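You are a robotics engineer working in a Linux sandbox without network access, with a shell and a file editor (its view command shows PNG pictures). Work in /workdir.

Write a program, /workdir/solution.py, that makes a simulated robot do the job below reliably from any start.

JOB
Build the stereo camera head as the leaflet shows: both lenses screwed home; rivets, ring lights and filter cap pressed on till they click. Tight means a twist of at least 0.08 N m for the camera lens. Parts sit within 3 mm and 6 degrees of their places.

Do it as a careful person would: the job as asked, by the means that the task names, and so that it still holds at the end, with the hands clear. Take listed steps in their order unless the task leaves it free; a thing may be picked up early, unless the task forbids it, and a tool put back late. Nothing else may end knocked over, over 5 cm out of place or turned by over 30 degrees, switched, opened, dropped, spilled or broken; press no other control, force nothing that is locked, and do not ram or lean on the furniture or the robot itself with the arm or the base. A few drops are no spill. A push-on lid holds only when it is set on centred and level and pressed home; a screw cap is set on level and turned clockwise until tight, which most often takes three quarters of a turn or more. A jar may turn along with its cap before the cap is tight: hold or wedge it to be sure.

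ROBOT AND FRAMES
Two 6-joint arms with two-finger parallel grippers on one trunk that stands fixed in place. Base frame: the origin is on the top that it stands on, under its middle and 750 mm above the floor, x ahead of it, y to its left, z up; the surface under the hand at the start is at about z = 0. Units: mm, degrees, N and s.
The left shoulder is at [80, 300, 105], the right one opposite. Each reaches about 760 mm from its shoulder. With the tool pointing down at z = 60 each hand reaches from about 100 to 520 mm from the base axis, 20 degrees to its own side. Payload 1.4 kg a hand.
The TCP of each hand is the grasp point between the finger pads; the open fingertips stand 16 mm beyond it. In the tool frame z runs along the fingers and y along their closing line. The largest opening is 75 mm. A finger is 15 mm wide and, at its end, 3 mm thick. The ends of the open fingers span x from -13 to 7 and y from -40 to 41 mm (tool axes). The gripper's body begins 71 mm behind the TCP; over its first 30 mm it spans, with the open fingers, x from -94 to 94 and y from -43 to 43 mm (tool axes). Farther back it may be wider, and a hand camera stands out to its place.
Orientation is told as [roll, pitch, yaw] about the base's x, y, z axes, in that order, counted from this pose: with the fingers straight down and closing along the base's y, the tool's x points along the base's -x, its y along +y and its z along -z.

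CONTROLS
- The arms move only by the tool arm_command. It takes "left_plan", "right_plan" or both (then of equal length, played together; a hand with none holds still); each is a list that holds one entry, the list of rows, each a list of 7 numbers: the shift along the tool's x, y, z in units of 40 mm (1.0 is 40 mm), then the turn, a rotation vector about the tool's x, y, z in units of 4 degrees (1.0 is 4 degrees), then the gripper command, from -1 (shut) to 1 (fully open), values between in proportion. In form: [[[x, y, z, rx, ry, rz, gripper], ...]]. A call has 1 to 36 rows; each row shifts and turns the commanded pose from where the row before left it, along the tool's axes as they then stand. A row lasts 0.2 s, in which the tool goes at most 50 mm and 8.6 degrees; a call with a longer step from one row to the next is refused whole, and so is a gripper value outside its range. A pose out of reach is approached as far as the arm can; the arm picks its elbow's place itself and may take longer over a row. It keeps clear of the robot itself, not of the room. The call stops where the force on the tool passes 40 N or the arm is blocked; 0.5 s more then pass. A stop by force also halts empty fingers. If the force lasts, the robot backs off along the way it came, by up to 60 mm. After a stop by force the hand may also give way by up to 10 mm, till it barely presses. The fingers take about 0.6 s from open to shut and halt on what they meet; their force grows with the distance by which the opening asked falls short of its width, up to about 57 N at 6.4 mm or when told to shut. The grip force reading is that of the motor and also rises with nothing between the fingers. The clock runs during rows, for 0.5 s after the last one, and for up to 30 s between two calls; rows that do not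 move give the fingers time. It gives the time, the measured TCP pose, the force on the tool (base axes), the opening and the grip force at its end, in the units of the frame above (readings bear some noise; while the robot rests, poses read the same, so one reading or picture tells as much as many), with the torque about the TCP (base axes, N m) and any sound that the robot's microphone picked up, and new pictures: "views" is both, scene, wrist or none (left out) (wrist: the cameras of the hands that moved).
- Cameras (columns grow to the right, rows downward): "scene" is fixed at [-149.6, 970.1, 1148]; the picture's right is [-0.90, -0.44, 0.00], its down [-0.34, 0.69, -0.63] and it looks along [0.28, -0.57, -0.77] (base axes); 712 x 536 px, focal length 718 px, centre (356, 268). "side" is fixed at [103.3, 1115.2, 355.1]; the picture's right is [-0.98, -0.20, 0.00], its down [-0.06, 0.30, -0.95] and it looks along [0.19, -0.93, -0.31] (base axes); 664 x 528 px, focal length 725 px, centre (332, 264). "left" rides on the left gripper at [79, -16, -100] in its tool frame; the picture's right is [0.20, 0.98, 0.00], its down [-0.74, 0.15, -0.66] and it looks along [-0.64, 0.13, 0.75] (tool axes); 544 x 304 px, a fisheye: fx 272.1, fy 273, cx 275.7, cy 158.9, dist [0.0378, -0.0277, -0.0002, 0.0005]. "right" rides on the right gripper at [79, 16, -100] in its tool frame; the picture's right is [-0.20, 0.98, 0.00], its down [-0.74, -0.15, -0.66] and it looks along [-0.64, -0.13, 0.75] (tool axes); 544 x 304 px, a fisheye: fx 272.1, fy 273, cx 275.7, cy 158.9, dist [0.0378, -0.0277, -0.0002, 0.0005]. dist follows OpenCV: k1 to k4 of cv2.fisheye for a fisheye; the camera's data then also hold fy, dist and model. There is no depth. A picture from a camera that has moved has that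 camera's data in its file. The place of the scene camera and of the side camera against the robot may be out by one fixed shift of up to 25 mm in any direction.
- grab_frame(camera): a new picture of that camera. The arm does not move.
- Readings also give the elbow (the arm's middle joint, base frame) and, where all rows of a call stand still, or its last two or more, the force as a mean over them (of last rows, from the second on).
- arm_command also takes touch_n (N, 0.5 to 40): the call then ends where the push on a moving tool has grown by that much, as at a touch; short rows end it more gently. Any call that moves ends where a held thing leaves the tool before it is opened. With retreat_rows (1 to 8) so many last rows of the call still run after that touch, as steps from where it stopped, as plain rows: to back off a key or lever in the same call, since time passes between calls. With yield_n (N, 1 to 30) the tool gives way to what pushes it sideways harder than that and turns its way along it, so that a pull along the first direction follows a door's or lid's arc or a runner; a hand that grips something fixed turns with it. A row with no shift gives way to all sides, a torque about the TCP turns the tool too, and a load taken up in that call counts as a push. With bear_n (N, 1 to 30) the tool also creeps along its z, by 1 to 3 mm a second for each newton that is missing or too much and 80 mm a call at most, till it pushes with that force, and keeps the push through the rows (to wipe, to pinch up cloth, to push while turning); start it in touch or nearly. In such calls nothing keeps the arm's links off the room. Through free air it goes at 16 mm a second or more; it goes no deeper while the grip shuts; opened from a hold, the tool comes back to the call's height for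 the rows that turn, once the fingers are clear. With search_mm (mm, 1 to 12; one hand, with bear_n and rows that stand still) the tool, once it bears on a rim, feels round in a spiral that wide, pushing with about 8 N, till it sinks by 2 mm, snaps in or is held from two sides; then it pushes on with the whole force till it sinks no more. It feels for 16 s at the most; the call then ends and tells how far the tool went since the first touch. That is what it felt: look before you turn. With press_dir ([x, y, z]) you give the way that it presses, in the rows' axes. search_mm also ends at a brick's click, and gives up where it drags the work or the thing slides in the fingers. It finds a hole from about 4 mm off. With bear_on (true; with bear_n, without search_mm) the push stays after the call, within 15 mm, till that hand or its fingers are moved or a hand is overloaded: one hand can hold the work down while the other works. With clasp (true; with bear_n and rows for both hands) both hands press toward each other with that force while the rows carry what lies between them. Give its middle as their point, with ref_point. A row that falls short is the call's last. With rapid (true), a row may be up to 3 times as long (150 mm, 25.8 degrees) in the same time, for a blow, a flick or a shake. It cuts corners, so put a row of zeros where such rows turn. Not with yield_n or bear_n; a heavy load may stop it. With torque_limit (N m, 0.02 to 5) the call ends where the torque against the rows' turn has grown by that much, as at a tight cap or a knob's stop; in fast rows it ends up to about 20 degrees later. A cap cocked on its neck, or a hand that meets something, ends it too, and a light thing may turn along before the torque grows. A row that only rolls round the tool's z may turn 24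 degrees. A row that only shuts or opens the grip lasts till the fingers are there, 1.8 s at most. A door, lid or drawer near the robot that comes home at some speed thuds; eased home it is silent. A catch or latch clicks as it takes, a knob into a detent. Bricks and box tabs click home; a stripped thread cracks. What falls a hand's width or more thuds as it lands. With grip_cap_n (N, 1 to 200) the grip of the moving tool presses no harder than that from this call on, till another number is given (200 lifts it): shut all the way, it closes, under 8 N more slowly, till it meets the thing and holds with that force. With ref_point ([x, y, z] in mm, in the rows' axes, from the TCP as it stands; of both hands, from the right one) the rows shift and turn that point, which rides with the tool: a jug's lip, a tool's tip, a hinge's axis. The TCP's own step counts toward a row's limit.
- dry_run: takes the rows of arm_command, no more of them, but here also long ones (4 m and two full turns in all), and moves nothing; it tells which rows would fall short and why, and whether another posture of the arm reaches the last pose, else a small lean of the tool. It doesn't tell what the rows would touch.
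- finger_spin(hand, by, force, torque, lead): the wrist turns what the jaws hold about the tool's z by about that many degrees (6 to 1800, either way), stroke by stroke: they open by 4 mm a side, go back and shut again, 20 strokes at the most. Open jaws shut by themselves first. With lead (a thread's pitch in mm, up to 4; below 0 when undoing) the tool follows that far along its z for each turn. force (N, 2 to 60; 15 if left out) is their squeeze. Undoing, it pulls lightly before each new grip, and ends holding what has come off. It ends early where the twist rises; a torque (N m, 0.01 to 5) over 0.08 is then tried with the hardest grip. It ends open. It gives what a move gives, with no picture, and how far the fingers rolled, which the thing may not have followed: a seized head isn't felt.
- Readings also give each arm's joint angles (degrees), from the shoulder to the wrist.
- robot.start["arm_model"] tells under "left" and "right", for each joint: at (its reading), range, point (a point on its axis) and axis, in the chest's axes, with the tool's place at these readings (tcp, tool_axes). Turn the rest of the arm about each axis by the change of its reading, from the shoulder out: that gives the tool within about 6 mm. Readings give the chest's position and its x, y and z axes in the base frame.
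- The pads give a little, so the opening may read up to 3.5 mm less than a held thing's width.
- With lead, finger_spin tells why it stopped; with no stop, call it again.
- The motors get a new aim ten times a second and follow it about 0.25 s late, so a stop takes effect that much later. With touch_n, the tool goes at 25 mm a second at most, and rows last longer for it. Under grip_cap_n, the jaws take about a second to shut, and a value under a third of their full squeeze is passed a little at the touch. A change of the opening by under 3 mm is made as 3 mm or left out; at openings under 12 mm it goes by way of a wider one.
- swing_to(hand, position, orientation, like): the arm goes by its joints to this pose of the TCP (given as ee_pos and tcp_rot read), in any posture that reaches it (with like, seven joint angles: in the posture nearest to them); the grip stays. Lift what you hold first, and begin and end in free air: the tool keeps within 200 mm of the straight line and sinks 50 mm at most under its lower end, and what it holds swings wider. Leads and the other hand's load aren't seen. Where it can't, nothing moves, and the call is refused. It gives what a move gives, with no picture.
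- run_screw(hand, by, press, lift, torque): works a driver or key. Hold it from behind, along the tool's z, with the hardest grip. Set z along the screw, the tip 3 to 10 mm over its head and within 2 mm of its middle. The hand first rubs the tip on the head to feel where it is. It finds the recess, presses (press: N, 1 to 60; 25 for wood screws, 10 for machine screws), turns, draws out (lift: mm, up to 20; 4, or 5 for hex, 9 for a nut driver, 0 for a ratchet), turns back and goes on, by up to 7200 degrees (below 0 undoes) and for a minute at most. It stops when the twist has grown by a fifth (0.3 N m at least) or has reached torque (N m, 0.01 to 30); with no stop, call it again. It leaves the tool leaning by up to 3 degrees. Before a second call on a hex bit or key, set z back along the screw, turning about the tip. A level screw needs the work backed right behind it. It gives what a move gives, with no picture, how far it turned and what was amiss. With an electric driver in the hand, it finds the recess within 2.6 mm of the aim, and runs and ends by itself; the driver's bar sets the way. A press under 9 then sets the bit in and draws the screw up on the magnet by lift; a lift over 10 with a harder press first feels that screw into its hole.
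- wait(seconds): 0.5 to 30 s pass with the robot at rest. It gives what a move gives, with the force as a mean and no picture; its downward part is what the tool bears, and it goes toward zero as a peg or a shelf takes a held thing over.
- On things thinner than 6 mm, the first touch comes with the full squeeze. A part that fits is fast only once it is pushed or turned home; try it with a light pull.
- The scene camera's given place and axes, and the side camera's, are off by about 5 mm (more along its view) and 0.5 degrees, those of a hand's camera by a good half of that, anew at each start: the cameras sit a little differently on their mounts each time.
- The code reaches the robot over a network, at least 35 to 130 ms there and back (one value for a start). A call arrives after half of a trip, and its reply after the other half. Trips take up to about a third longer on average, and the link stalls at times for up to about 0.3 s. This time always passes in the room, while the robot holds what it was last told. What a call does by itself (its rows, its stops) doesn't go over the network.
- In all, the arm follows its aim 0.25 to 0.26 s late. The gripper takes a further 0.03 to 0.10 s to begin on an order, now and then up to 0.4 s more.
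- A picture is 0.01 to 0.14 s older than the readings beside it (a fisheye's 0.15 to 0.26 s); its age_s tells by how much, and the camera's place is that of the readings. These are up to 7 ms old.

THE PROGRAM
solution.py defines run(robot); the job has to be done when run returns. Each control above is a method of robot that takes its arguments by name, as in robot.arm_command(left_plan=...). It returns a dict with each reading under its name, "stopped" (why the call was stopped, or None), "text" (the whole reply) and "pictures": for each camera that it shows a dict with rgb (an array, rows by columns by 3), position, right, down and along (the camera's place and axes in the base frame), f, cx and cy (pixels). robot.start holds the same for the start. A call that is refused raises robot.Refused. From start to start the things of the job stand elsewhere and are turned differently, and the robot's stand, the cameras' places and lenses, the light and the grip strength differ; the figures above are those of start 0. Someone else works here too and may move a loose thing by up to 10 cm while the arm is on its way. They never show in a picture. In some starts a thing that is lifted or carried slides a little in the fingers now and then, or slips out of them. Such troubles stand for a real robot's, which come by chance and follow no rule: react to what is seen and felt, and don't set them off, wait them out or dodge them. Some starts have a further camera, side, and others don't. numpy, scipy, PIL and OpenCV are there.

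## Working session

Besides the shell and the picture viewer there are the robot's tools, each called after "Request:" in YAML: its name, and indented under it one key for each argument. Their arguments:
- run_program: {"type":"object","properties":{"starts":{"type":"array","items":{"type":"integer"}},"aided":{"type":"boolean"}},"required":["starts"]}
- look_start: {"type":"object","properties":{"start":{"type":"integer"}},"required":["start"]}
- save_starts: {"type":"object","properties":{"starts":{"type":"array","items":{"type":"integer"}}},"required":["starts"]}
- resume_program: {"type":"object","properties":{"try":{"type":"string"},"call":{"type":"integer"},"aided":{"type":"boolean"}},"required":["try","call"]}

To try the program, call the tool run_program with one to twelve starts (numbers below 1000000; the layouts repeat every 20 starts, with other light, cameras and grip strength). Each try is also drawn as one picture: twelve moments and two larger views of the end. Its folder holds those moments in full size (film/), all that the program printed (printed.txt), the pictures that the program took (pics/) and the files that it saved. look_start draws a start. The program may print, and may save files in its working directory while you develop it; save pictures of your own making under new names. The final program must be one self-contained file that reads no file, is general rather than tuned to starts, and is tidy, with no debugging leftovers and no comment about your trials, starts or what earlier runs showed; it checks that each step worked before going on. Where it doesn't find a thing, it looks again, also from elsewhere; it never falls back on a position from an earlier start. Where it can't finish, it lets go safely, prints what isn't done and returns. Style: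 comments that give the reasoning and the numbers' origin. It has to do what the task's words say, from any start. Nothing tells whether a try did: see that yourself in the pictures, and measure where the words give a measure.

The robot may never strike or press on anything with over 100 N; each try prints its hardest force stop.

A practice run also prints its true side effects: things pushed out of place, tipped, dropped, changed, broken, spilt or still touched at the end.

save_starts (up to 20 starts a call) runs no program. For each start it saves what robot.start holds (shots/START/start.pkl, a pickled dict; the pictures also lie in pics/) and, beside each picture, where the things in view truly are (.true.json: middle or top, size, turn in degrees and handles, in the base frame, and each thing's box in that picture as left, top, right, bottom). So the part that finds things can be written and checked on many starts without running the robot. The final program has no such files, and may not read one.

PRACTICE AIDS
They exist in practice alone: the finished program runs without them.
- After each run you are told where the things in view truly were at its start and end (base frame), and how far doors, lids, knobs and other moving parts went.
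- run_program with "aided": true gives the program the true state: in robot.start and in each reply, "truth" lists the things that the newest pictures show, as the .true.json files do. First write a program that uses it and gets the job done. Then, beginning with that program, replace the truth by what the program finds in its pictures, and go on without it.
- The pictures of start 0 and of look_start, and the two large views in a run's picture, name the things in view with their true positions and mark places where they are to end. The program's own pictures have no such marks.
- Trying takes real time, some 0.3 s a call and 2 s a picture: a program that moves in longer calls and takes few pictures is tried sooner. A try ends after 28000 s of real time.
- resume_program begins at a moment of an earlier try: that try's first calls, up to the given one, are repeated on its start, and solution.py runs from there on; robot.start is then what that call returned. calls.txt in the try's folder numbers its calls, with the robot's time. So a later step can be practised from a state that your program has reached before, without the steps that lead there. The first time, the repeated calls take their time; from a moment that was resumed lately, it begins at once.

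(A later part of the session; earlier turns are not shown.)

```bash
cd /workdir && cat src/a_* src/b_* src/c_*
```

```text
import copy
import math
import re

import cv2
import numpy as np
from scipy.spatial.transform import Rotation

# ---------------------------------------------------------------------------------------------
# Poses are 4 x 4 matrices in mm. A "twist" is a shift in mm and a turn in degrees.
# ---------------------------------------------------------------------------------------------

FINGERS_DOWN = np.diag([-1.0, 1.0, -1.0])   # the tool's axes at roll = pitch = yaw = 0
UP = np.array([0.0, 0.0, 1.0])


def turn(vector):
    """Rotation matrix of a rotation vector in degrees."""
    return cv2.Rodrigues(np.radians(np.asarray(vector, float)))[0]


def turn_of(R):
    """Rotation vector in degrees of a rotation matrix."""
    return np.degrees(Rotation.from_matrix(R).as_rotvec())


def frame(p=(0, 0, 0), R=np.eye(3)):
    T = np.eye(4)
    T[:3, :3], T[:3, 3] = R, p
    return T


def flat(x=0.0, y=0.0, z=0.0, yaw=0.0):
    return frame((x, y, z), turn((0, 0, yaw)))


def inv(T):
    return frame(-T[:3, :3].T @ T[:3, 3], T[:3, :3].T)


def apply(T, points):
    return np.asarray(points, float) @ T[:3, :3].T + T[:3, 3]


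def moved(T, twist):
    """T shifted along and turned about the outer frame's axes, round its own origin."""
    return frame(T[:3, 3] + twist[:3], turn(twist[3:]) @ T[:3, :3])


def gap(A, B):
    """The twist that takes A to B."""
    return np.r_[B[:3, 3] - A[:3, 3], turn_of(B[:3, :3] @ A[:3, :3].T)]


def raised(T, dz):
    return frame(T[:3, 3] + dz * UP, T[:3, :3])


def wrap(angle, period=360.0):
    return (angle + period / 2) % period - period / 2


def yaw_of(T):
    """Heading of a thing or of the tool; the y axis serves for both."""
    return math.degrees(math.atan2(-T[0, 1], T[1, 1]))


def tilt_of(T):
    return math.degrees(math.acos(np.clip(T[2, 2], -1, 1)))


def norm(v):
    return float(np.linalg.norm(v))


def tool_down(p, yaw, pitch=0.0):
    """Tool pose with the fingers down; a pitch below 0 swings them away from the camera."""
    return frame(p, turn((0, 0, yaw)) @ turn((0, pitch, 0)) @ FINGERS_DOWN)


# ---------------------------------------------------------------------------------------------
# Shapes. Every part is a stack of upright prisms with holes; the fingers are convex hulls.
# An edge is cut into pieces of a few mm, and each piece is looked at in SUB places.
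# ---------------------------------------------------------------------------------------------

SUB = 4
PIECE = 4.0


def line_pieces(a, b, count=None):
    """Points and tangents, pieces x SUB x 3 each, of the straight edge from a to b."""
    a, b = np.asarray(a, float), np.asarray(b, float)
    count = count or max(1, round(norm(b - a) / PIECE))
    share = (np.arange(count * SUB).reshape(count, SUB, 1) + 0.5) / (count * SUB)
    points = a + share * (b - a)
    return points, np.broadcast_to((b - a) / norm(b - a), points.shape)


class Circle:
    def __init__(self, diameter, x=0.0, y=0.0):
        self.r, self.c = diameter / 2, np.array([x, y], float)

    def holds(self, p):
        return ((p[..., :2] - self.c) ** 2).sum(-1) < self.r ** 2

    def span(self, o, d):
        """From which t to which t the rays o + t d run inside."""
        o, d = o[:2] - self.c, d[:, :2]
        a, b = (d * d).sum(1) + 1e-12, d @ o
        half = np.sqrt(np.maximum(b * b - a * (o @ o - self.r ** 2), 0))
        return (-b - half) / a, (-b + half) / a

    def rim(self, z):
        count = max(8, min(round(2 * np.pi * self.r / 2.5), 20), round(2 * np.pi * self.r / PIECE))
        a = (np.arange(count * SUB).reshape(count, SUB) + 0.5) * 2 * np.pi / (count * SUB)
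        x, y, zero = np.cos(a), np.sin(a), 0 * a
        return [(np.stack([self.c[0] + self.r * x, self.c[1] + self.r * y, zero + z], -1),
                 np.stack([-y, x, zero], -1))]

    def corners(self):
        return []

    def flanks(self, eye):
        """Where the outline of the round side runs as seen from the eye."""
        v = eye[:2] - self.c
        if norm(v) < 1.05 * self.r:
            return []
        a, b = math.atan2(v[1], v[0]), math.acos(self.r / norm(v))
        return [self.c + self.r * np.array([math.cos(a + s), math.sin(a + s)]) for s in (b, -b)]


class Rectangle:
    def __init__(self, length, width, x=0.0, y=0.0):
        self.h, self.c = np.array([length, width], float) / 2, np.array([x, y], float)

    def holds(self, p):
        return (np.abs(p[..., :2] - self.c) < self.h).all(-1)

    def span(self, o, d):
        d = np.where(np.abs(d[:, :2]) < 1e-9, 1e-9, d[:, :2])
        a, b = (self.c - self.h - o[:2]) / d, (self.c + self.h - o[:2]) / d
        return np.minimum(a, b).max(1), np.maximum(a, b).min(1)

    def rim(self, z):
        c = self.corners()
        return [line_pieces(np.r_[c[i - 1], z], np.r_[c[i], z]) for i in range(4)]

    def corners(self):
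        return self.c + self.h * np.array([[1, 1], [-1, 1], [-1, -1], [1, -1]])


class Prism:
    """An outline drawn up from one height to another. weight says how far its edges are trusted."""

    def __init__(self, outline, foot, top, holes=(), weight=1.0):
        self.outline, self.foot, self.top, self.holes, self.weight = outline, foot, top, holes, weight

    def holds(self, p):
        inside = (p[..., 2] > self.foot) & (p[..., 2] < self.top) & self.outline.holds(p)
        for hole in self.holes:
            inside &= ~hole.holds(p)
        return inside

    def crossed(self, o, d, end):
        """How much of each ray, from t = 0 to end, lies in the material."""
        dz = np.where(np.abs(d[:, 2]) < 1e-9, 1e-9, d[:, 2])
        a, b = (self.foot - o[2]) / dz, (self.top - o[2]) / dz
        near, far = self.outline.span(o, d)
        near = np.maximum(np.maximum(near, np.minimum(a, b)), 0)
        far = np.minimum(np.minimum(far, np.maximum(a, b)), end)
        length = np.maximum(far - near, 0)
        for hole in self.holes:
            a, b = hole.span(o, d)
            length = length - np.maximum(np.minimum(b, far) - np.maximum(a, near), 0)
        return length

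    def shifted(self, offset):
        def carry(shape):
            other = copy.copy(shape)
            other.c = shape.c + offset[:2]
            return other
        return Prism(carry(self.outline), self.foot + offset[2], self.top + offset[2],
                     [carry(h) for h in self.holes], self.weight)


class Hull:
    """A convex solid between two rings of corners."""

    def __init__(self, first, second):
        self.rails = list(zip(first, second))


def hidden(solids, eye, points):
    """Which points the solids hide from the eye; the last 0.7 mm of a ray may graze its own edge."""
    d = points - eye
    reach = np.linalg.norm(d, axis=1)
    d = d / reach[:, None]
    covered = np.zeros(len(points), bool)
    for solid in solids:
        covered |= solid.crossed(eye, d, reach - 0.7) > 0.02
    return covered


class Body:
    """Prisms that move as one, with the edges that a picture can show of them."""

    def __init__(self, prisms):
        self.prisms = list(prisms)
        edges = []
        for prism in self.prisms:
            for shape in (prism.outline, *prism.holes) if prism.weight else ():
                runs = shape.rim(prism.top) + shape.rim(prism.foot)
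                runs += [line_pieces(np.r_[c, prism.foot], np.r_[c, prism.top]) for c in shape.corners()]
                edges += [(p, t, np.full(len(p), prism.weight)) for p, t in runs]
        points, tangents, weights = (np.concatenate(part) for part in zip(*edges))
        # Probe the four quadrants round each piece: one full is a ridge, three a groove (its
        # shade is soft, so it counts less), two or four a seam that no picture shows.
        t = tangents[:, 1]
        across = np.where(np.abs(t[:, 2:]) > 0.5, [1.0, 0, 0], np.cross(t, UP))
        over = np.cross(t, across)
        full = 0
        for a in (-0.1, 0.1):
            for b in (-0.1, 0.1):
                probe = points[:, 1] + a * across + b * over
                full = full + np.any([prism.holds(probe) for prism in self.prisms], axis=0)
        keep = full % 2 == 1
        self.edges = points[keep], tangents[keep], (weights * np.where(full == 3, 0.3, 1))[keep]

    def seen_from(self, eye):
        """Points, tangents and weights of the pieces that the body itself doesn't hide."""
        edges = [self.edges]
        for prism in self.prisms:
            if prism.weight and isinstance(prism.outline, Circle):
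                for c in prism.outline.flanks(eye):
                    p, t = line_pieces(np.r_[c, prism.foot], np.r_[c, prism.top])
                    edges.append((p, t, np.full(len(p), prism.weight)))
        points, tangents, weights = (np.concatenate(part) for part in zip(*edges))
        shown = ~hidden(self.prisms, eye, points[:, ::SUB - 1].reshape(-1, 3)).reshape(-1, 2).any(1)
        return points[shown], tangents[shown], weights[shown]


class Group:
    """Bodies that move as one, each with its pose in the group."""

    def __init__(self, members):
        self.members = members

    def seen_from(self, eye):
        edges = []
        for body, T in self.members:
            points, tangents, weights = body.seen_from(apply(inv(T), eye))
            edges.append((apply(T, points), tangents @ T[:3, :3].T, weights))
        points, tangents, weights = (np.concatenate(part) for part in zip(*edges))
        ends = points[:, ::SUB - 1].reshape(-1, 3)
        covered = np.any([hidden(body.prisms, apply(inv(T), eye), apply(inv(T), ends)) for body, T in self.members], 0)
        shown = ~covered.reshape(-1, 2).any(1)
        return points[shown], tangents[shown], weights[shown]


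class Fingers:
    """Both fingers in the tool's frame, as the hand camera's pictures show them: wedges 13 mm wide
    and 2.8 mm thick at the tip, with an upright front and a back that slopes away from the camera."""

    TIP = 16.0
    LEVELS = [(TIP, -7.0, 2.8, 2.8), (-10.7, -30.7, 7.5, 5.0), (-52.0, -68.0, 24.3, 14.0), (-66.0, -68.0, 25.5, 14.0)]
    FRONT = 5.9     # LEVELS: z, x of the back, thickness at the front and at the back

    def __init__(self, opening, margin=0.0):
        self.hulls, runs = [], []
        for side in (1, -1):
            def at(x, y, z):
                return np.array([x, side * (opening / 2 + y), z])
            rings = [[at(self.FRONT + margin, -margin, z), at(self.FRONT + margin, front + margin, z),
                      at(back - margin, -margin, z), at(back - margin, rear + margin, z)]
                     for z, back, front, rear in self.LEVELS]
            for corner in rings[0]:
                corner[2] += margin
            self.hulls += [Hull(a, b) for a, b in zip(rings, rings[1:])]
            tip, knee, root = rings[:3]
            runs += [line_pieces(tip[0], tip[1]), line_pieces(tip[0], tip[2]), line_pieces(tip[1], knee[1]),
                     line_pieces(knee[1], (2 * root[1] + knee[1]) / 3), line_pieces(tip[2], knee[2])]
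        points, tangents = (np.concatenate(part) for part in zip(*runs))
        self.edges = points, tangents, np.ones(len(points))

    def seen_from(self, eye):
        return self.edges

    def points(self):
        """Points along the corners of both fingers."""
        return np.array([a + s * (b - a) for hull in self.hulls for a, b in hull.rails for s in np.arange(6) / 6])


# ---------------------------------------------------------------------------------------------
# Pictures, and the fit of a body's edges to them.
# ---------------------------------------------------------------------------------------------

GRAIN = 1.6             # a step of fewer grey levels per pixel than this may be the picture's grain
WAYS = 8                # directions of edges that the search tells apart
BLURS = (6, 3, 1.5)     # pixels by which an edge may be missed in the search's three rounds
# Colours are told against the white table's, which takes out light and colour cast: the
# logarithms of lightness, red over green and blue over green, and how far each strays.
COLOURS = {
    "slate": ((-1.0, -0.14, 0.16), (0.7, 0.11, 0.12)),
    "green": ((-1.15, -0.7, -0.35), (0.8, 0.42, 0.3)),
    "black": ((-2.35, -0.03, 0.05), (1.05, 0.16, 0.22)),
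    "brass": ((-1.2, 0.2, -0.9), (0.9, 0.22, 0.58)),
    "pale": ((-0.1, -0.045, 0.05), (0.5, 0.045, 0.045)),
    "grey": ((-0.7, -0.05, 0.07), (0.7, 0.12, 0.15)),
    "glass": ((-1.45, -0.3, 0.5), (0.8, 0.25, 0.24)),
    "orange": ((-0.8, 0.6, -0.7), (0.8, 0.3, 0.5)),
    "purple": ((-1.2, 0.4, 0.95), (0.8, 0.35, 0.5)),
}


def step_size(slope):
    """Size of a change of colour. Hue counts double: shade and gloss hardly alter it."""
    grey = slope.mean(-1, keepdims=True)
    return np.sqrt(grey[..., 0] ** 2 + 4 * ((slope - grey) ** 2).mean(-1))


class View:
    """One picture. camera is the camera's pose (x right, y down, z along) in the working frame."""

    def __init__(self, picture, camera=None):
        self.rgb = picture["rgb"].astype(np.float32)
        self.height, self.width = self.rgb.shape[:2]
        self.f = np.array([picture["f"], picture.get("fy", picture["f"])])
        self.c = np.array([picture["cx"], picture["cy"]])
        self.dist = picture.get("dist")
        if camera is None:
            axes = np.c_[picture["right"], picture["down"], picture["along"]]
            camera = frame(picture["position"], Rotation.from_matrix(axes).as_matrix())
        self.camera = camera
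        self.blind = np.pad(np.zeros((self.height - 8, self.width - 8), bool), 4, constant_values=True)
        self.maps, self.colours = None, {}
        some = self.rgb[20:250:4, 30:-30:4].reshape(-1, 3)
        low, high = np.percentile(some.mean(1), [75, 95])   # the table, without gloss or shade
        self.white = some[(some.mean(1) >= low) & (some.mean(1) <= high)].mean(0)

    def pixels(self, p):
        """Where points given in the camera's frame show."""
        if self.dist is None:
            return p[..., :2] / np.maximum(p[..., 2:], 1e-3) * self.f + self.c
        r = np.hypot(p[..., 0], p[..., 1]) + 1e-9
        a = np.minimum(np.arctan2(r, p[..., 2]), 1.45)
        k, s = self.dist, a * a
        bent = a * (1 + s * (k[0] + s * (k[1] + s * (k[2] + s * k[3]))))
        return p[..., :2] * (bent / r)[..., None] * self.f + self.c

    def project(self, points):
        return self.pixels(apply(inv(self.camera), points))

    def rays(self, uv):
        """Unit rays in the camera's frame."""
        m = (np.asarray(uv, float) - self.c) / self.f
        if self.dist is None:
            d = np.concatenate([m, np.ones(m.shape[:-1] + (1,))], -1)
            return d / np.linalg.norm(d, axis=-1, keepdims=True)
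        bent = np.linalg.norm(m, axis=-1, keepdims=True) + 1e-9
        k, a = self.dist, bent
        for _ in range(6):
            s = a * a
            a = bent / (1 + s * (k[0] + s * (k[1] + s * (k[2] + s * k[3]))))
        return np.concatenate([m / bent * np.sin(a), np.cos(a)], -1)

    def on_plane(self, uv, z):
        d = self.rays(uv) @ self.camera[:3, :3].T
        return self.camera[:3, 3] + d * (z - self.camera[2, 3]) / np.minimum(d[..., 2:], -1e-3)

    def at(self, uv):
        """Rows and columns of the nearest pixels."""
        at = (uv + 0.5).astype(int)
        return at[..., 1].clip(0, self.height - 1), at[..., 0].clip(0, self.width - 1)

    def sample(self, uv):
        rows = uv.reshape(-1, uv.shape[-2], 2).astype(np.float32)
        return cv2.remap(self.rgb, rows, None, cv2.INTER_LINEAR, borderMode=cv2.BORDER_REPLICATE).reshape(*uv.shape[:-1], 3)

    def shows(self, points, others=()):
        """Which points lie in the picture and behind none of the other bodies (each with its pose)."""
        shown = ~self.blind[self.at(self.project(points))]
        for body, T in others:
            shown[shown] = ~hidden(body.prisms, apply(inv(T), self.camera[:3, 3]), apply(inv(T), points[shown]))
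        return shown

    def outline(self, body, T, others=()):
        """The pieces of a body at pose T that this picture shows: points, tangents and weights."""
        points, tangents, weights = body.seen_from(apply(inv(T), self.camera[:3, 3]))
        keep = self.shows(apply(T, points[:, ::SUB - 1].reshape(-1, 3)), others).reshape(-1, 2).all(1)
        return points[keep], tangents[keep], weights[keep]

    def mask(self, hulls, to_camera):
        """Go blind to where these hulls show."""
        cover = np.zeros(self.blind.shape, np.uint8)
        for hull in hulls:
            # Straight edges bend in a fisheye, so the points between the corners are drawn too.
            share = np.linspace(0, 1, 7)
            chain = [np.concatenate([a + s * (b - a) for a, b in hull.rails]).reshape(-1, 3) for s in share]
            for near, far in zip(chain, chain[1:]):
                uv = self.pixels(apply(to_camera, np.r_[near, far]))
                cv2.fillConvexPoly(cover, cv2.convexHull(uv.round().astype(np.int32)), 1)
        self.blind |= cover > 0

    def colour(self, names):
        """How well each pixel matches any of these colours, 0 to 1."""
        if not self.colours:
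            r, g, b = np.log((cv2.GaussianBlur(self.rgb, (0, 0), 1.2) + 6) / (self.white + 6)).transpose(2, 0, 1)
            tone = np.stack([(r + g + b) / 3, r - g, b - g], -1)
            for name, (middle, stray) in COLOURS.items():
                self.colours[name] = (1 / (1 + (((tone - middle) / stray) ** 2).sum(-1) ** 3)).astype(np.float32)
        return np.max([self.colours[name] for name in names], axis=0)

    def traces(self, T, points, tangents):
        """Pixels and unit normals of edge points of a body at pose T."""
        to_camera = inv(self.camera) @ T
        uv = self.pixels(apply(to_camera, points))
        along = self.pixels(apply(to_camera, points + 0.1 * tangents)) - uv
        along /= np.linalg.norm(along, axis=-1, keepdims=True) + 1e-9
        return uv, along[..., ::-1] * [-1, 1]

    def steps(self, uv, normals, reach):
        """How sharply the colour changes across each piece, at offsets of half a pixel out to reach."""
        offsets = np.arange(-reach - 1.5, reach + 1.6, 0.5)
        profile = self.sample(uv[:, :, None] + normals[:, :, None] * offsets[:, None]).mean(1)
        slope = (profile[:, 4:] + profile[:, 3:-1] - profile[:, 1:-3] - profile[:, :-4]) / 3
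        return offsets[2:-2], step_size(slope)

    def edge_maps(self):
        """For each blur and direction: how clearly an edge runs that way near each pixel, 0 to 1."""
        if self.maps is None:
            smooth = cv2.GaussianBlur(self.rgb, (0, 0), 0.9)
            dx, dy = (cv2.Sobel(smooth, cv2.CV_32F, k, 1 - k, scale=1 / 8) for k in (1, 0))
            xx, yy = step_size(dx) ** 2, step_size(dy) ** 2
            xy = (step_size(dx + dy) ** 2 - xx - yy) / 2
            size = np.sqrt(xx + yy)
            clear = np.maximum(size - 1.0, 0) / (size + 3.0)
            sharp = []
            for a in np.arange(WAYS) * np.pi / WAYS:
                c, s = math.cos(a), math.sin(a)
                sharp.append(clear * ((c * c * xx + 2 * c * s * xy + s * s * yy) / (xx + yy + 1e-6)) ** 3)
            self.maps = []
            for blur in BLURS:
                reach = np.ones((2 * int(blur / 2) + 1,) * 2, np.uint8)
                self.maps.append(np.array([cv2.GaussianBlur(cv2.dilate(m, reach), (0, 0), blur / 3) for m in sharp]))
        return self.maps


def nearest_steps(view, uv, normals, reach):
    """For each piece the offset in pixels of the likeliest edge, and its strength (0 for none)."""
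    offsets, step = view.steps(uv, normals, reach)
    middle = step[:, 1:-1]
    peak = (middle >= step[:, :-2]) & (middle > step[:, 2:]) & (middle > GRAIN)
    merit = np.where(peak, np.sqrt(middle) * np.exp(-0.5 * (offsets[1:-1] / (0.7 * reach)) ** 2), 0)
    k, rows = merit.argmax(1) + 1, np.arange(len(uv))
    a, b, c = step[rows, k - 1], step[rows, k], step[rows, k + 1]
    offset = offsets[k] + 0.25 * (a - c) / np.minimum(a - 2 * b + c, -1e-6)
    found = merit.max(1) > 0
    return np.where(found, offset, 0), np.where(found, b, 0)


class Fit:
    """A body's pose as a picture shows it. share: how much of the edges looked for was found.
    information and pull are the picture's own evidence: the curvature and slope of its cost."""

    def __init__(self, pose, share=0.0, count=0, information=np.zeros((6, 6)), pull=np.zeros(6)):
        self.pose, self.share, self.count, self.information, self.pull = pose, share, count, information, pull


def spread(shift, rise, tilt, yaw):
    """Covariance of a twist from its standard deviations in mm and degrees."""
    return np.diag(np.square([shift, shift, rise, tilt, tilt, yaw], dtype=float))


def pixel_slopes(view, T, points):
    """How the pixels of a body's points go with a twist of the body."""
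    uv = view.project(apply(T, points))
    return np.stack([(view.project(apply(moved(T, 0.01 * e), points)) - uv) / 0.01 for e in np.eye(6)], -1)


def refine(view, body, T, doubt, others=(), reaches=(3, 2, 2, 1.5), prior=None):
    """Draw a body's edges onto the picture's. doubt: covariance of its pose round prior."""
    prior = T if prior is None else prior
    stiffness = np.linalg.inv(doubt)
    for turn_no, reach in enumerate(reaches):
        if turn_no % 2 == 0:
            points, tangents, weights = view.outline(body, T, others)
            if len(points) < 6:
                return Fit(T)
            shifts = pixel_slopes(view, T, points.mean(1))
        uv, normals = view.traces(T, points, tangents)
        slopes = np.einsum("nk,nkj->nj", normals.mean(1), shifts)
        offset, strength = nearest_steps(view, uv, normals, reach)
        # A clear edge is placed to 0.5 px, counting what its neighbours share; a faint one worse.
        trust = weights * strength ** 2 / (strength ** 2 + 4.0 ** 2) / 0.5 ** 2
        pull, twist = gap(T, prior), np.zeros(6)
        for width in (1.0, 0.6, 0.4, 0.4):
            w = trust / (1 + ((offset - slopes @ twist) / (width * reach)) ** 2) ** 2
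            information = slopes.T @ (slopes * w[:, None])
            twist = np.linalg.solve(information + stiffness, slopes.T @ (w * offset) + stiffness @ pull)
        T = moved(T, twist)
    agree = strength / (strength + 1.0) * np.exp(-0.5 * ((offset - slopes @ twist) / 0.7) ** 2)
    return Fit(T, float(agree @ weights / weights.sum()), len(points), information, stiffness @ gap(prior, T))


def search(view, body, T, doubt, others=(), tries=3):
    """Find a body that may lie many pixels from T: try poses at random within the doubt, breed the
    best against ever sharper edge maps, and refine the few that differ."""
    points, tangents, weights = view.outline(body, T, others)
    if len(points) < 8:
        return Fit(T)
    random = np.random.default_rng(0)
    some = random.permutation(np.flatnonzero(weights >= 0.5 * weights.max()))[:160]
    uv, normals = (a[:, 1] for a in view.traces(T, points[some], tangents[some]))
    shifts = pixel_slopes(view, T, points[some, 1])
    slopes = np.einsum("nk,nkj->nj", normals, shifts)
    metric, stiffness = slopes.T @ slopes / len(some), np.linalg.inv(doubt)
    way = np.round(np.arctan2(normals[:, 1], normals[:, 0]) * WAYS / np.pi).astype(int) % WAYS
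    twists = random.multivariate_normal(np.zeros(6), 1.3 * doubt, 3000)
    for level, (blur, keep) in enumerate(zip(BLURS, (40, 24, 24))):
        rows, columns = view.at(uv + np.tensordot(twists, shifts, (1, 2)))
        merit = view.edge_maps()[level][way, rows, columns]
        merit = merit.mean(1) - 0.002 * ((twists @ stiffness) * twists).sum(1)
        best = []
        for twist in twists[np.argsort(-merit)[:600]]:
            # Near copies of a better pose would crowd out the other candidates.
            if len(best) < keep and all((twist - b) @ metric @ (twist - b) > (0.7 * blur) ** 2 for b in best):
                best.append(twist)
        step = np.linalg.inv(stiffness + metric / (0.45 * blur) ** 2)
        twists = (np.array(best)[:, None] + random.multivariate_normal(np.zeros(6), step, 60)).reshape(-1, 6)
    fits = [refine(view, body, moved(T, twist), doubt, others, prior=T) for twist in best[:tries]]
    return max(fits, key=lambda f: f.share * min(1, f.count / (0.6 * len(points)))
               - 0.002 * gap(T, f.pose) @ stiffness @ gap(T, f.pose))


def tint(view, kind, poses, others=(), gloss=()):
    """Three measures, 0 to 1, for a thing at each pose: how well the colours on it suit, how well
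    its own colour sets it off from the ground, and the share of its top that the picture shows."""
    def colours(points, names):
        at = np.einsum("pij,nj->pni", poses[:, :3, :3], points) + poses[:, None, :3, 3]
        shown = view.shows(at.reshape(-1, 3), others).reshape(at.shape[:2])
        return view.colour(names)[view.at(view.project(at))], shown

    def mean(values, shown, guess):
        return ((values * shown).sum(1) + guess) / (shown.sum(1) + 1)

    on, shown = colours(kind.spots, [*kind.colours, *gloss])
    # Its side hides the ground on one side of it or the air beside its top on the other.
    low, low_shown = colours(np.c_[kind.margin, np.zeros(len(kind.margin))], kind.colours[:1])
    high, high_shown = colours(np.c_[kind.margin, np.full(len(kind.margin), kind.height)], kind.colours[:1])
    key = np.minimum(mean(*colours(kind.spots, kind.colours[:1]), 0) / 0.3, 1)
    return mean(on, shown, 0.3), key * (1 - mean(np.minimum(low, high), low_shown & high_shown, 0.5)), shown.mean(1)


def scan(view, kind, centre, radius, z):
    """Poses of an upright thing at this height within radius of the centre whose colours suit, best first."""
    steps = np.arange(-radius, radius + 1, kind.size / 8)
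    places = np.array([(centre[0] + x, centre[1] + y, z) for x in steps for y in steps if math.hypot(x, y) <= radius])
    # Only places that are near enough to be made out, and have the thing's colour nearby, are tried.
    near = cv2.dilate(view.colour(kind.colours[:1]) * ~view.blind, np.ones((kind.size // 2 + 1,) * 2, np.uint8))
    tops = places + kind.spots[:, 2].mean() * UP
    uv = view.project(tops)
    likely = (near[view.at(uv)] > 0.5) & (np.abs(uv - view.c) < view.c + kind.size / 4).all(1)
    places = places[likely & (np.linalg.norm(tops - view.camera[:3, 3], axis=1) < 260 + 1.5 * kind.size)]
    if not len(places):
        return []
    merits, poses = [], []
    for yaw in range(0, kind.period or 1, 15):
        batch = np.tile(flat(yaw=yaw), (len(places), 1, 1))
        batch[:, :3, 3] = places
        suit, apart, shown = tint(view, kind, batch)
        merits.append(suit / kind.match * apart * np.minimum(shown / 0.5, 1))
        poses.append(batch)
    merits, poses = np.concatenate(merits), np.concatenate(poses)
    best = []
    while merits.max() > 0.48 and len(best) < 6:
        best.append(poses[merits.argmax()])
        merits = merits * (np.linalg.norm(poses[:, :2, 3] - best[-1][:2, 3], axis=1) > min(0.8 * kind.size, 60))
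    return best
```

```bash
cd /workdir && cat src/d_* src/e_* src/f_*
```

```text
# ---------------------------------------------------------------------------------------------
# The kit, measured in close pictures. Each part's origin is the middle of its underside.
# ---------------------------------------------------------------------------------------------

CORNERS = [(a * 90.6, b * 32.5) for a, b in ((1, 1), (-1, -1), (1, -1), (-1, 1))]     # of the rivets, crosswise
LENS_X = 50.0           # either lens's axis; the pins stand 16.5 mm to both sides of it
FLOOR_Z, SOCKET_Z, STANDOFF_Z, PIN_Z, WALL_Z = 18.3, 25.9, 26.1, 39.9, 42.0
BOARD_T, MOUNT_H, PLATE_T, LENS_H, SHANK, THREAD = 2.5, 26.0, 3.5, 32.0, 16.0, 7.0


class Grasp:
    """The tool's pose in a part's frame, the width that the fingers close on, and a cost for second choices."""

    def __init__(self, point, heading, width, cost=0.0):
        self.pose, self.width, self.cost = tool_down(point, heading), width, cost


class Kind:
    """A sort of thing. colours: the first is its own, the others may show on it too.
    period: the turn after which it looks the same (0: round). rest: the height at which it is laid out.
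    socket: how much of it then stands in a socket of the tray. match: how well the colours suit at best."""

    def __init__(self, name, prisms, colours, size, period, rest, grips, socket=0.0, match=0.9):
        self.name, self.body, self.colours, self.size, self.match = name, Body(prisms), colours.split(), size, match
        self.socket, self.stowed = socket, Body([prism for prism in prisms if prism.top > socket])
        self.period, self.rest = period, rest
        self.grasps = [Grasp(point, heading + a, *more) for point, heading, *more in grips
                       for a in range(0, 360, 180 if period else 20)]
        self.height = max(prism.top for prism in prisms)
        rims = np.concatenate([p[:, 1] for prism in prisms for p, _ in prism.outline.rim(0)])[:, :2]
        self.half = np.abs(rims).max(0)
        # Spots lie on its top faces; the margin runs round it and through its large holes.
        grid = np.stack(np.meshgrid(*[np.linspace(-0.85, 0.85, 7)] * 2), -1).reshape(-1, 2) * self.half
        tops = np.max([prism.top * prism.holds(np.c_[grid, np.full(len(grid), prism.top - 0.01)]) for prism in prisms], 0)
        self.spots = np.c_[grid, tops][tops > 0]
        a = np.arange(16) * np.pi / 8
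        around = np.c_[np.cos(a), np.sin(a)]
        around /= np.abs(around).max(1, keepdims=True) if period else 1
        self.margin = np.array([*(around * (self.half + 4 + 0.06 * size))]
                               + [hole.c for hole in prisms[0].holes for _ in range(3) if hole.r > 10])


def pin_holes():
    return [Circle(5.2, x, 0) for x in (16.5, -16.5)]


HOUSING = Kind(
    "housing",
    [Prism(Rectangle(200, 86), 0, FLOOR_Z), Prism(Rectangle(200, 86), FLOOR_Z, WALL_Z, [Rectangle(194.6, 80.6)]),
     Prism(Rectangle(27, 27), FLOOR_Z, SOCKET_Z, [Rectangle(21.5, 21.5)])]
    + [Prism(Rectangle(15, 15, np.sign(x) * 89.8, np.sign(y) * 32.8), FLOOR_Z, WALL_Z - 0.05, [Circle(6.5, x, y)])
       for x, y in CORNERS]
    + [Prism(Circle(diameter, side * LENS_X + x, 0), foot, top) for side in (1, -1) for x in (16.5, -16.5)
       for diameter, foot, top in ((8.55, FLOOR_Z, STANDOFF_Z), (3.0, STANDOFF_Z, PIN_Z))],
    "slate black brass green", size=120, period=180, rest=0, grips=[((0, y, 41), 0, 2.7) for y in (41.6, -41.6)])
# Boards and mounts are best held by their ends: a pin that meets one then can't swing it in the fingers.
BOARD = Kind(
    "sensor board",
    [Prism(Rectangle(44, 36), 0, BOARD_T, pin_holes()), Prism(Rectangle(10, 8), BOARD_T, BOARD_T + 0.15)],
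    "green", size=44, period=180, rest=16,
    grips=[((0, 0, 12), 90, 44), ((0, 0, 12), 0, 36, 120), ((0, 0, 15.8), 90, 44, 300), ((0, 0, 15.8), 0, 36, 420)])
MOUNT = Kind(
    "lens mount",
    [Prism(Rectangle(42, 30), 0, 11.7, pin_holes() + [Circle(16.4)]), Prism(Circle(27), 11.7, MOUNT_H, [Circle(16.4)])],
    "black", size=42, period=180, rest=4, grips=[((0, 0, 18.5), 90, 42), ((0, 0, 18.5), 0, 30, 120)], match=0.6)
# The projector's bevels glint, which puts their edges off, so those count for little.
PROJECTOR = Kind(
    "dot projector",
    [Prism(Rectangle(19.5, 19.5), 0, 21.6), Prism(Rectangle(19.5, 19.5), 21.6, 22.6, weight=0.15),
     Prism(Circle(13.9), 22.6, 39.3), Prism(Circle(13.9), 39.3, 40.3, weight=0.3), Prism(Circle(7.8), 42.3, 42.5)],
    "brass black orange", size=28, period=90, rest=4, grips=[((0, 0, 26.5), a, 20) for a in (0, 90)], match=0.55)
PLATE = Kind(
    "face plate",
    [Prism(Rectangle(200, 86), 0, PLATE_T, [Circle(28.4, LENS_X, 0), Circle(28.4, -LENS_X, 0), Circle(15.3)]
           + [Circle(7.15, x, y) for x, y in CORNERS])]
    + [Prism(Rectangle(44, 5.6, 0, y), PLATE_T, 19.1) for y in (40.1, -40.1)],
    "pale", size=120, period=180, rest=18, grips=[((0, y, 22), 0, 5.6) for y in (40.1, -40.1)])
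# A rivet's socket is as wide as its head, so the fingertips stay 4 mm over it.
RIVET = Kind(
    "rivet", [Prism(Circle(14.8), SHANK, 29), Prism(Circle(6), 0.3, SHANK)],
    "orange", size=16, period=0, rest=6, grips=[((0, 0, 36), 0, 14.8)], socket=SHANK)
LENS = Kind(
    "lens", [Prism(Circle(26.3), THREAD, 27.3), Prism(Circle(23.5), 27.3, LENS_H - 0.2),
             Prism(Circle(18.4), LENS_H - 0.2, LENS_H), Prism(Circle(16), 0, THREAD)],
    "glass grey black", size=26, period=0, rest=6, grips=[((0, 0, 28), 0, 26.3)], socket=THREAD, match=0.75)
CAP = Kind(
    "filter cap", [Prism(Circle(22.5), 0, 14.7)],
    "purple", size=24, period=0, rest=4, grips=[((0, 0, 19), 0, 22.5)])
RING = Kind(
    "ring light", [Prism(Circle(48), 0, 11.8, [Circle(28.5)])],
    "pale", size=48, period=0, rest=4, grips=[((0, 0, 18.5), 0, 48)], match=0.75)


# ---------------------------------------------------------------------------------------------
# What is believed of the room: one Kalman filter holds the poses of the things and the errors
# of the arms' readings. Every fit of a thing in a hand camera's picture corrects both.
# ---------------------------------------------------------------------------------------------

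class Thing:
    """A part. local is its pose in the room, or in the frame of the tool or housing that holds it."""

    def __init__(self, kind):
        self.kind, self.body, self.local, self.holder, self.slot = kind, kind.stowed, np.eye(4), None, None
        self.known = False      # whether it is taken to be at that pose
        self.sure = False       # whether a second picture has borne that out
        self.seated = False     # whether it sits in its place in the housing
        self.last_seen = None   # where, before it went missing
        self.home = None        # where to put it back
        self.arm = None         # the arm that has handled it
        self.failed = []        # grasps that didn't work

    @property
    def pose(self):
        return self.holder.pose @ self.local if self.holder else self.local

    def correct(self, twist):
        self.local = moved(self.local, twist)


def lever(offset):
    """Turns a twist about one point into the twist about another that lies at this offset."""
    x, y, z = np.radians(offset)
    A = np.eye(6)
    A[:3, 3:] = [[0, z, -y], [-z, 0, x], [y, -x, 0]]
    return A


def both(R):
    """Turns the axes of a twist."""
    return np.kron(np.eye(2), R)


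class Belief:
    def __init__(self):
        self.members, self.covariance = [], np.zeros((0, 0))

    def reset(self, member, doubt):
        """Know this much of an arm or a thing, and nothing of its ties to the others."""
        if member.slot is None:
            member.slot = slice(len(self.covariance), len(self.covariance) + len(doubt))
            self.members.append(member)
            self.covariance = np.pad(self.covariance, (0, len(doubt)))
        self.covariance[member.slot], self.covariance[:, member.slot] = 0, 0
        self.loosen(member, doubt)

    def loosen(self, member, doubt):
        self.covariance[member.slot, member.slot] += doubt

    def fade(self, member, keep, doubt):
        """Keep only a share of what is known; the rest falls back to the given doubt."""
        self.covariance[member.slot] *= keep[:, None]
        self.covariance[:, member.slot] *= keep
        self.loosen(member, doubt * (1 - keep ** 2))

    def link(self, arm, thing):
        """How the thing's pose, as the arm's camera sees it, hangs on the filter's state."""
        H = np.zeros((6, len(self.covariance)))
        H[:, thing.slot] = both(thing.holder.pose[:3, :3]) if thing.holder else np.eye(6)
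        if isinstance(thing.holder, Thing):
            H[:, thing.holder.slot] = lever(thing.pose[:3, 3] - thing.holder.pose[:3, 3])
        if thing.holder is not arm:
            H[:, arm.slot] = -lever(thing.pose[:3, 3] - arm.pose[:3, 3]) @ arm.error_slopes()
        return H

    def doubt(self, arm, thing):
        H = self.link(arm, thing)
        return H @ self.covariance @ H.T + spread(0.1, 0.1, 0.05, 0.05)

    def learn(self, arm, thing, fit):
        # However many edges agree, blur and the model's own faults leave 0.1 mm, and a quarter
        # of a pixel in the apparent size, which tells the distance and the tilt.
        sight = fit.pose[:3, 3] - arm.camera[:3, 3]
        slant = 0.1 + 10 / thing.kind.size
        floor = spread(0.1, 0.1, slant, slant)
        floor[:3, :3] += np.outer(sight, sight) * (0.25 * norm(sight) / (272 * thing.kind.size)) ** 2
        H, P = self.link(arm, thing), self.covariance
        gain = P @ H.T @ np.linalg.inv(np.eye(6) + fit.information @ (H @ P @ H.T + floor))
        change = gain @ (fit.information @ gap(thing.pose, fit.pose) + fit.pull)
        P = P - gain @ fit.information @ H @ P
        self.covariance = (P + P.T) / 2
        for member in self.members:
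            member.correct(change[member.slot])


# ---------------------------------------------------------------------------------------------
# The arms. Paths are planned in joint angles, so that each joint's friction can be allowed for.
# ---------------------------------------------------------------------------------------------

JOINTS = [0, 1, 3, 4, 5, 6]     # the third of the seven readings stands for no joint
STICK = np.array([0.25, 0.8, 0.45, 0.53, 0.53, 0.4])     # degrees by which a moving joint trails its aim
# Errors of the readings: six joint zeros (degrees), the tool's length, and a rest of play and
# bending (a twist) that is new in every posture.
ERRORS = np.diag(np.square([1.2, 1.5, 1.5, 3.5, 2.5, 1.5, 4.0, 0.8, 0.8, 0.8, 0.25, 0.25, 0.25]))
STIFFNESS = np.array([80.0, 80, 80, 10, 10, 10])       # N m per radian, from pushes on the table
CLEAR = 108.0           # height of the TCP on its way: a held part then passes over the tallest thing
RACK_ROW = 256          # below this row a hand camera sees only its own gripper
WIDEST = 75.0


class Setback(Exception):
    """A step did not work out."""


class Chain:
    """An arm's kinematics as its readings have it."""

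    def __init__(self, start, side):
        model, chest = start["arm_model"][side], np.array(start["chest position"])
        self.at, self.range = np.array(model["at"])[JOINTS], np.array(model["range"])[JOINTS]
        self.points = np.array(model["point"])[JOINTS] + chest
        self.axes = np.array(model["axis"], float)[JOINTS]
        self.axes /= np.linalg.norm(self.axes, axis=1, keepdims=True)
        axes = Rotation.from_matrix(np.array(model["tool_axes"]).T).as_matrix()
        self.tool = frame(np.array(model["tcp"]) + chest, axes)

    def forward(self, q):
        """The tool's pose, and its twist for a degree of each joint."""
        T, axes, points = np.eye(4), [], []
        for axis, point, angle in zip(self.axes, self.points, q - self.at):
            axes.append(T[:3, :3] @ axis)
            points.append(apply(T, point))
            R = turn(axis * angle)
            T = T @ frame(point - R @ point, R)
        T = T @ self.tool
        return T, np.vstack([np.radians(np.cross(axes, T[:3, 3] - np.array(points))).T, np.transpose(axes)])

    def solve(self, T, q):
        """The joint angles near q that give this pose, or None."""
        q = np.array(q, float)
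        for _ in range(40):
            now, slopes = self.forward(q)
            miss = gap(now, T)
            if np.abs(miss).max() < 2e-3:
                return np.r_[q[:5], wrap(q[5])]
            step = np.linalg.solve(slopes.T @ slopes + 1e-4 * np.eye(6), slopes.T @ miss)
            q += step * min(1, 20 / np.abs(step).max())
        return None

    def room(self, q):
        """Degrees to the nearest joint stop."""
        return -90.0 if q is None else min((q - self.range[:, 0]).min(), (self.range[:, 1] - q).min())


class Arm:
    """q is what the joints read, aim the pose last commanded; pose is where the tool truly is."""

    def __init__(self, robot, side, belief):
        self.robot, self.side, self.belief, self.slot = robot, side, belief, None
        self.chain = Chain(robot.start, side)
        self.base = self.chain.points[0, :2]
        self.errors, self.q, self.sound = np.zeros(13), self.chain.at, None
        belief.reset(self, ERRORS)
        self.take(robot.start)
        self.aim, self.aim_known, self.last_look = self.reading, False, self.reading
        self.stick, self.sag, self.way = STICK.copy(), np.zeros(6), np.zeros(6)
        self.opening, self.held, self.grasp, self.parked = WIDEST, None, None, False
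        self.force = np.zeros(3)
        picture = robot.start["pictures"][side]
        self.mount, self.cast = inv(self.reading) @ View(picture).camera, np.ones(3)

    # -- where the tool is

    def take(self, reply):
        turned = Rotation.from_euler("xyz", reply[self.side + "_tcp_rot"], degrees=True).as_matrix()
        self.reply, self.reading = reply, frame(reply[self.side + "_ee_pos"], turned @ FINGERS_DOWN)
        self.q = self.chain.solve(self.reading, np.array(reply[self.side + "_joint angles"])[JOINTS])
        self.width = reply[self.side + "_grip_width"]
        for sound in re.findall(r"\b(snap|click|pop)", reply["text"]):      # a catch takes, or lets go again
            self.sound = "pop" if sound == "pop" else "click"
        self.pose = self.place(self.q)

    def place(self, q):
        return moved(self.chain.forward(q + self.errors[:6])[0] @ frame((0, 0, self.errors[6])), self.errors[7:])

    def joints(self, T, near=None):
        """What the joints must read for the tool to be truly at T; None if nothing will do."""
        if near is None:
            q = np.array([0.0, 10, 100, 70, 90, 0])
            ahead = self.chain.forward(q)[1][5]     # which way the first and last joints turn the tool
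            q[0], q[5] = self.bearing(T) * ahead[0], self.twist(T) * ahead[5]
        else:
            q = near + self.errors[:6]
        q = self.chain.solve(moved(T, -self.errors[7:]) @ frame((0, 0, -self.errors[6])), q)
        return None if q is None else q - self.errors[:6]

    def bearing(self, T):
        return math.degrees(math.atan2(T[1, 3] - self.base[1], T[0, 3] - self.base[0]))

    def twist(self, T):
        """About how far the last joint is turned with the tool at T."""
        return wrap(yaw_of(T) - self.bearing(T))

    def room(self, T):
        return self.chain.room(self.joints(T))

    def error_slopes(self):
        return np.c_[self.chain.forward(self.q + self.errors[:6])[1], np.r_[self.pose[:3, 2], 0, 0, 0], np.eye(6)]

    def correct(self, change):
        self.errors = self.errors + change
        self.pose = self.place(self.q)

    @property
    def camera(self):
        return self.pose @ self.mount

    def look(self, fingers=False):
        """A new picture. The farther the arm has come, the less its last play and bending hold."""
        way = gap(self.last_look, self.reading)
        keep = np.r_[np.ones(7), np.full(6, 0.85 * math.exp(-(norm(way[:3]) + 2 * norm(way[3:])) / 150))]
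        self.belief.fade(self, keep, ERRORS)
        self.correct(self.errors * (keep - 1))
        self.last_look = self.reading
        view = View(self.robot.grab_frame(camera=self.side)["pictures"][self.side], self.camera)
        view.blind[RACK_ROW:] = True
        if not fingers:
            view.mask(Fingers(self.width, 0.8).hulls, inv(self.mount))
            view.white = self.cast * view.white.mean()
        return view

    def find_mount(self):
        """The camera sits some mm off its told place; the open fingers in its picture tell how."""
        view = self.look(fingers=True)
        fit = search(view, Fingers(self.width), self.pose, spread(2.5, 2.5, 0.3, 0.3))
        self.cast = view.white / view.white.mean()      # it stays, and this picture is mostly table
        log('mount', fit.share, gap(self.mount, inv(fit.pose) @ self.camera))  # DEV
        if fit.share > 0.55:
            self.mount = inv(fit.pose) @ self.camera
        return fit.share > 0.55

    # -- moving

    def command(self, rows, **options):
        """Send rows of shift and turn (mm, degrees), each with the opening (mm)."""
        plan = [[*(row[:3] / 40).tolist(), *(row[3:6] / 4).tolist(), float(row[6] / 37.5 - 1)] for row in np.array(rows)]
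        try:
            self.take(self.robot.arm_command(**{self.side + "_plan": [plan]}, **options))
        except self.robot.Refused as why:
            self.forget_aim()
            raise Setback(f"the {self.side} arm refused to move: {why}")
        self.parked = False
        if self.reply["stopped"] or "out of reach" in self.reply["text"]:
            self.forget_aim()
        return self.reply

    def forget_aim(self):
        self.aim, self.aim_known, self.way, self.force = self.reading, False, np.zeros(6), np.zeros(3)
        self.stick, self.sag = STICK.copy(), np.zeros(6)

    def still(self, count):
        return [np.r_[np.zeros(6), self.opening]] * count

    def give(self, q, force):
        """Degrees by which the soft joints' aims must lead for the held part to exert this force."""
        T, slopes = self.chain.forward(q)
        point = T[:3, :3] @ self.held.local[:3, 3] if self.held else np.zeros(3)
        return np.degrees(np.degrees(lever(point) @ slopes)[:3].T @ force / 1000 / STIFFNESS)

    def play(self, path, free=True, rest=2, force=None, **options):
        """Run through joint angles, a row each, leading every joint by what it will trail.
        In free air the miss at the end teaches how much that is. Meanwhile the force on the
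        surroundings (N) goes over to the one given, and stays."""
        rows, last = [], self.q
        forces = np.linspace(self.force, self.force if force is None else force, len(path) + 1)[1:]
        for q, self.force in zip(path, forces):
            self.way = np.clip(self.way + (q - last) / 0.25, -1, 1)
            lead = self.sag + self.way * self.stick + self.give(q, self.force)
            aim = self.chain.forward(np.clip(q + lead, *(self.chain.range + [0.3, -0.3]).T))[0]
            step = gap(self.aim, aim)
            count = math.ceil(max(norm(step[:3]) / 48, norm(step[3:]) / 8.4, 1))    # the limits of a row
            start = self.aim
            for k in range(1, count + 1):
                aim = moved(start, step * k / count)
                change = inv(self.aim) @ aim
                rows.append(np.r_[change[:3, 3], turn_of(change[:3, :3]), self.opening])
                self.aim = aim
            last = q
        rows += self.still(rest)
        for first in range(0, len(rows), 36):
            if self.command(rows[first:first + 36], **options)["stopped"]:
                if free:
                    raise Setback(f"the {self.side} arm was stopped: {self.reply['stopped']}")
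                return
        if free and np.abs(last - self.q).max() > 4:
            self.forget_aim()
            raise Setback(f"the {self.side} arm fell short")
        if free and np.abs(last - self.q).max() < 1.0:      # a greater miss has another cause
            miss = (last - self.q) * (np.abs(self.way) == 1)
            self.sag = np.clip(self.sag + 0.35 * miss, -1, 1)
            self.stick = np.clip(self.stick + 0.2 * miss * self.way, 0.1, 1.3)

    def line(self, T, speed=120.0, start=None):
        """Joint angles to T that start and end softly, and take a held part straight (speed in mm/s)."""
        q = self.q if start is None else start
        ride = self.held.local if self.held else np.eye(4)
        origin = self.place(q) @ ride
        way, path = gap(origin, T @ ride), []
        count = math.ceil(max(norm(way[:3]) / speed, norm(way[3:]) / 25, 0.2) / 0.2)
        for k in range(1, count + 1):
            q = self.joints(moved(origin, way * (1 - math.cos(math.pi * k / count)) / 2) @ inv(ride), q)
            if self.chain.room(q) < 0:
                raise Setback(f"the {self.side} arm can't reach {T[:3, 3].round()}")
            path.append(q)
        return path

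    def sweep(self, q, start, bend=0.0):
        """Joint angles from start to q, all joints together, off the straight way by bend in the middle."""
        way = gap(self.place(start), self.place(q))
        count = math.ceil(max(norm(way[:3]) / 28, np.abs(q - start).max() / 6, norm(way[3:]) / 5, 1))
        shares = (1 - np.cos(np.pi * np.arange(1, count + 1) / count)) / 2
        return [start + (q - start) * s + bend * 4 * s * (1 - s) for s in shares]

    def leaning(self, T):
        """T, or where the wrist's stop forbids it, T with the fingers swung outward."""
        outward = turn((0, 0, self.bearing(T))) @ [0, -1.0, 0]
        for lean in range(0, 41, 4):
            leant = moved(T, np.r_[0, 0, 0, lean * outward])
            if self.room(leant) > 2:
                return leant
        raise Setback(f"the {self.side} arm can't reach {T[:3, 3].round()}")

    def move(self, T, speed=120.0, **options):
        self.play(self.line(T, speed), **options)

    def push(self, force, rows=4):
        """Stay in place, and go over to exerting this force."""
        self.play([self.q] * rows, free=False, force=force)

    def rise(self):
        """Go straight up until nothing is in the way, and make sure of the commanded pose."""
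        path = self.line(self.leaning(raised(self.pose, CLEAR - self.pose[2, 3]))) if self.pose[2, 3] < CLEAR - 3 else []
        if self.aim_known:
            return path
        self.play(path, free=False, rest=1)
        self.forget_aim()
        self.pin_aim()
        return []

    def travel(self, T):
        """Go to T over everything: up, across, and down. Long swings keep in, away from the leaflet."""
        over = self.leaning(raised(T, max(CLEAR - T[2, 3], 0)))
        path = self.rise()
        start, end = path[-1] if path else self.q, self.joints(over)
        if abs(end[0] - start[0]) > 35:
            middle = self.place((start + end) / 2)
            out = middle[:2, 3] - self.base
            middle = tool_down((*(self.base + out * min(1, 250 / norm(out))), CLEAR + 8), yaw_of(middle))
            path += self.sweep(end, start, self.joints(middle, (start + end) / 2) - (start + end) / 2)
        else:
            path += self.sweep(end, start)
        self.play(path + self.line(self.leaning(T), start=path[-1]))
        self.pin_aim()

    def park(self):
        if not self.parked:
            outward = np.sign(self.base[1])
            self.travel(tool_down((*(self.base + [190, 130 * outward]), 130), 35 * outward))
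            self.parked = True

    def pin_aim(self):
        """Rows are steps from a commanded pose that no reading tells, and that creeps by some
        0.4 mm on a long way. A swing to where it should be sets it outright."""
        angles = Rotation.from_matrix(self.aim[:3, :3] @ FINGERS_DOWN).as_euler("xyz", degrees=True)
        try:
            self.take(self.robot.swing_to(hand=self.side, position=self.aim[:3, 3].tolist(), orientation=angles.tolist()))
            self.aim_known = True
        except self.robot.Refused as why:
            log('swing refused', why)  # DEV
            pass

    def run_up(self, q, point):
        """Joint angles about 9 mm over q, with every joint well outside its sticking band."""
        T = self.place(q)
        slopes = (lever(apply(T, point) - T[:3, 3]) @ self.chain.forward(q)[1])[:3]
        random = np.random.default_rng(0)
        steps = random.uniform(1.1, 2.2, (3000, 6)) * random.choice([-1, 1], (3000, 6))
        steps[:, 1] = np.abs(steps[:, 1]) * np.sign(slopes[2, 1])   # the shoulder comes down last
        cost = np.linalg.norm((steps @ slopes.T - 9 * UP) * [1, 1, 0.5], axis=1)
        inside = ((q + steps > self.chain.range[:, 0] + 1) & (q + steps < self.chain.range[:, 1] - 1)).all(1)
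        return steps[np.argmin(cost + 10 * ~inside)]

    def settle(self, T, points, within, tries=6):
        """Bring points of the tool to their places for the pose T. Sticking joints move in jerks of
        a mm or more, but after a soft run-up they land within about 0.35 mm: so try and try again."""
        q = self.joints(T, self.q)
        if self.chain.room(q) < 0:
            raise Setback(f"the {self.side} arm can't reach {T[:3, 3].round()}")
        back = self.run_up(q, np.mean(points, 0))
        for _ in range(tries):
            self.play(self.line(self.place(q + back)) + [q + back * (1 - k / 6) ** 2 for k in range(7)])
            miss = apply(self.pose, points) - apply(T, points)
            if norm(miss[:, :2]) / math.sqrt(len(miss)) < within and abs(miss[:, 2].mean()) < 1.0:
                break

    def grip(self, opening, squeeze=200):
        self.opening = float(np.clip(opening, 0, WIDEST))
        self.command(self.still(3), grip_cap_n=squeeze)
```

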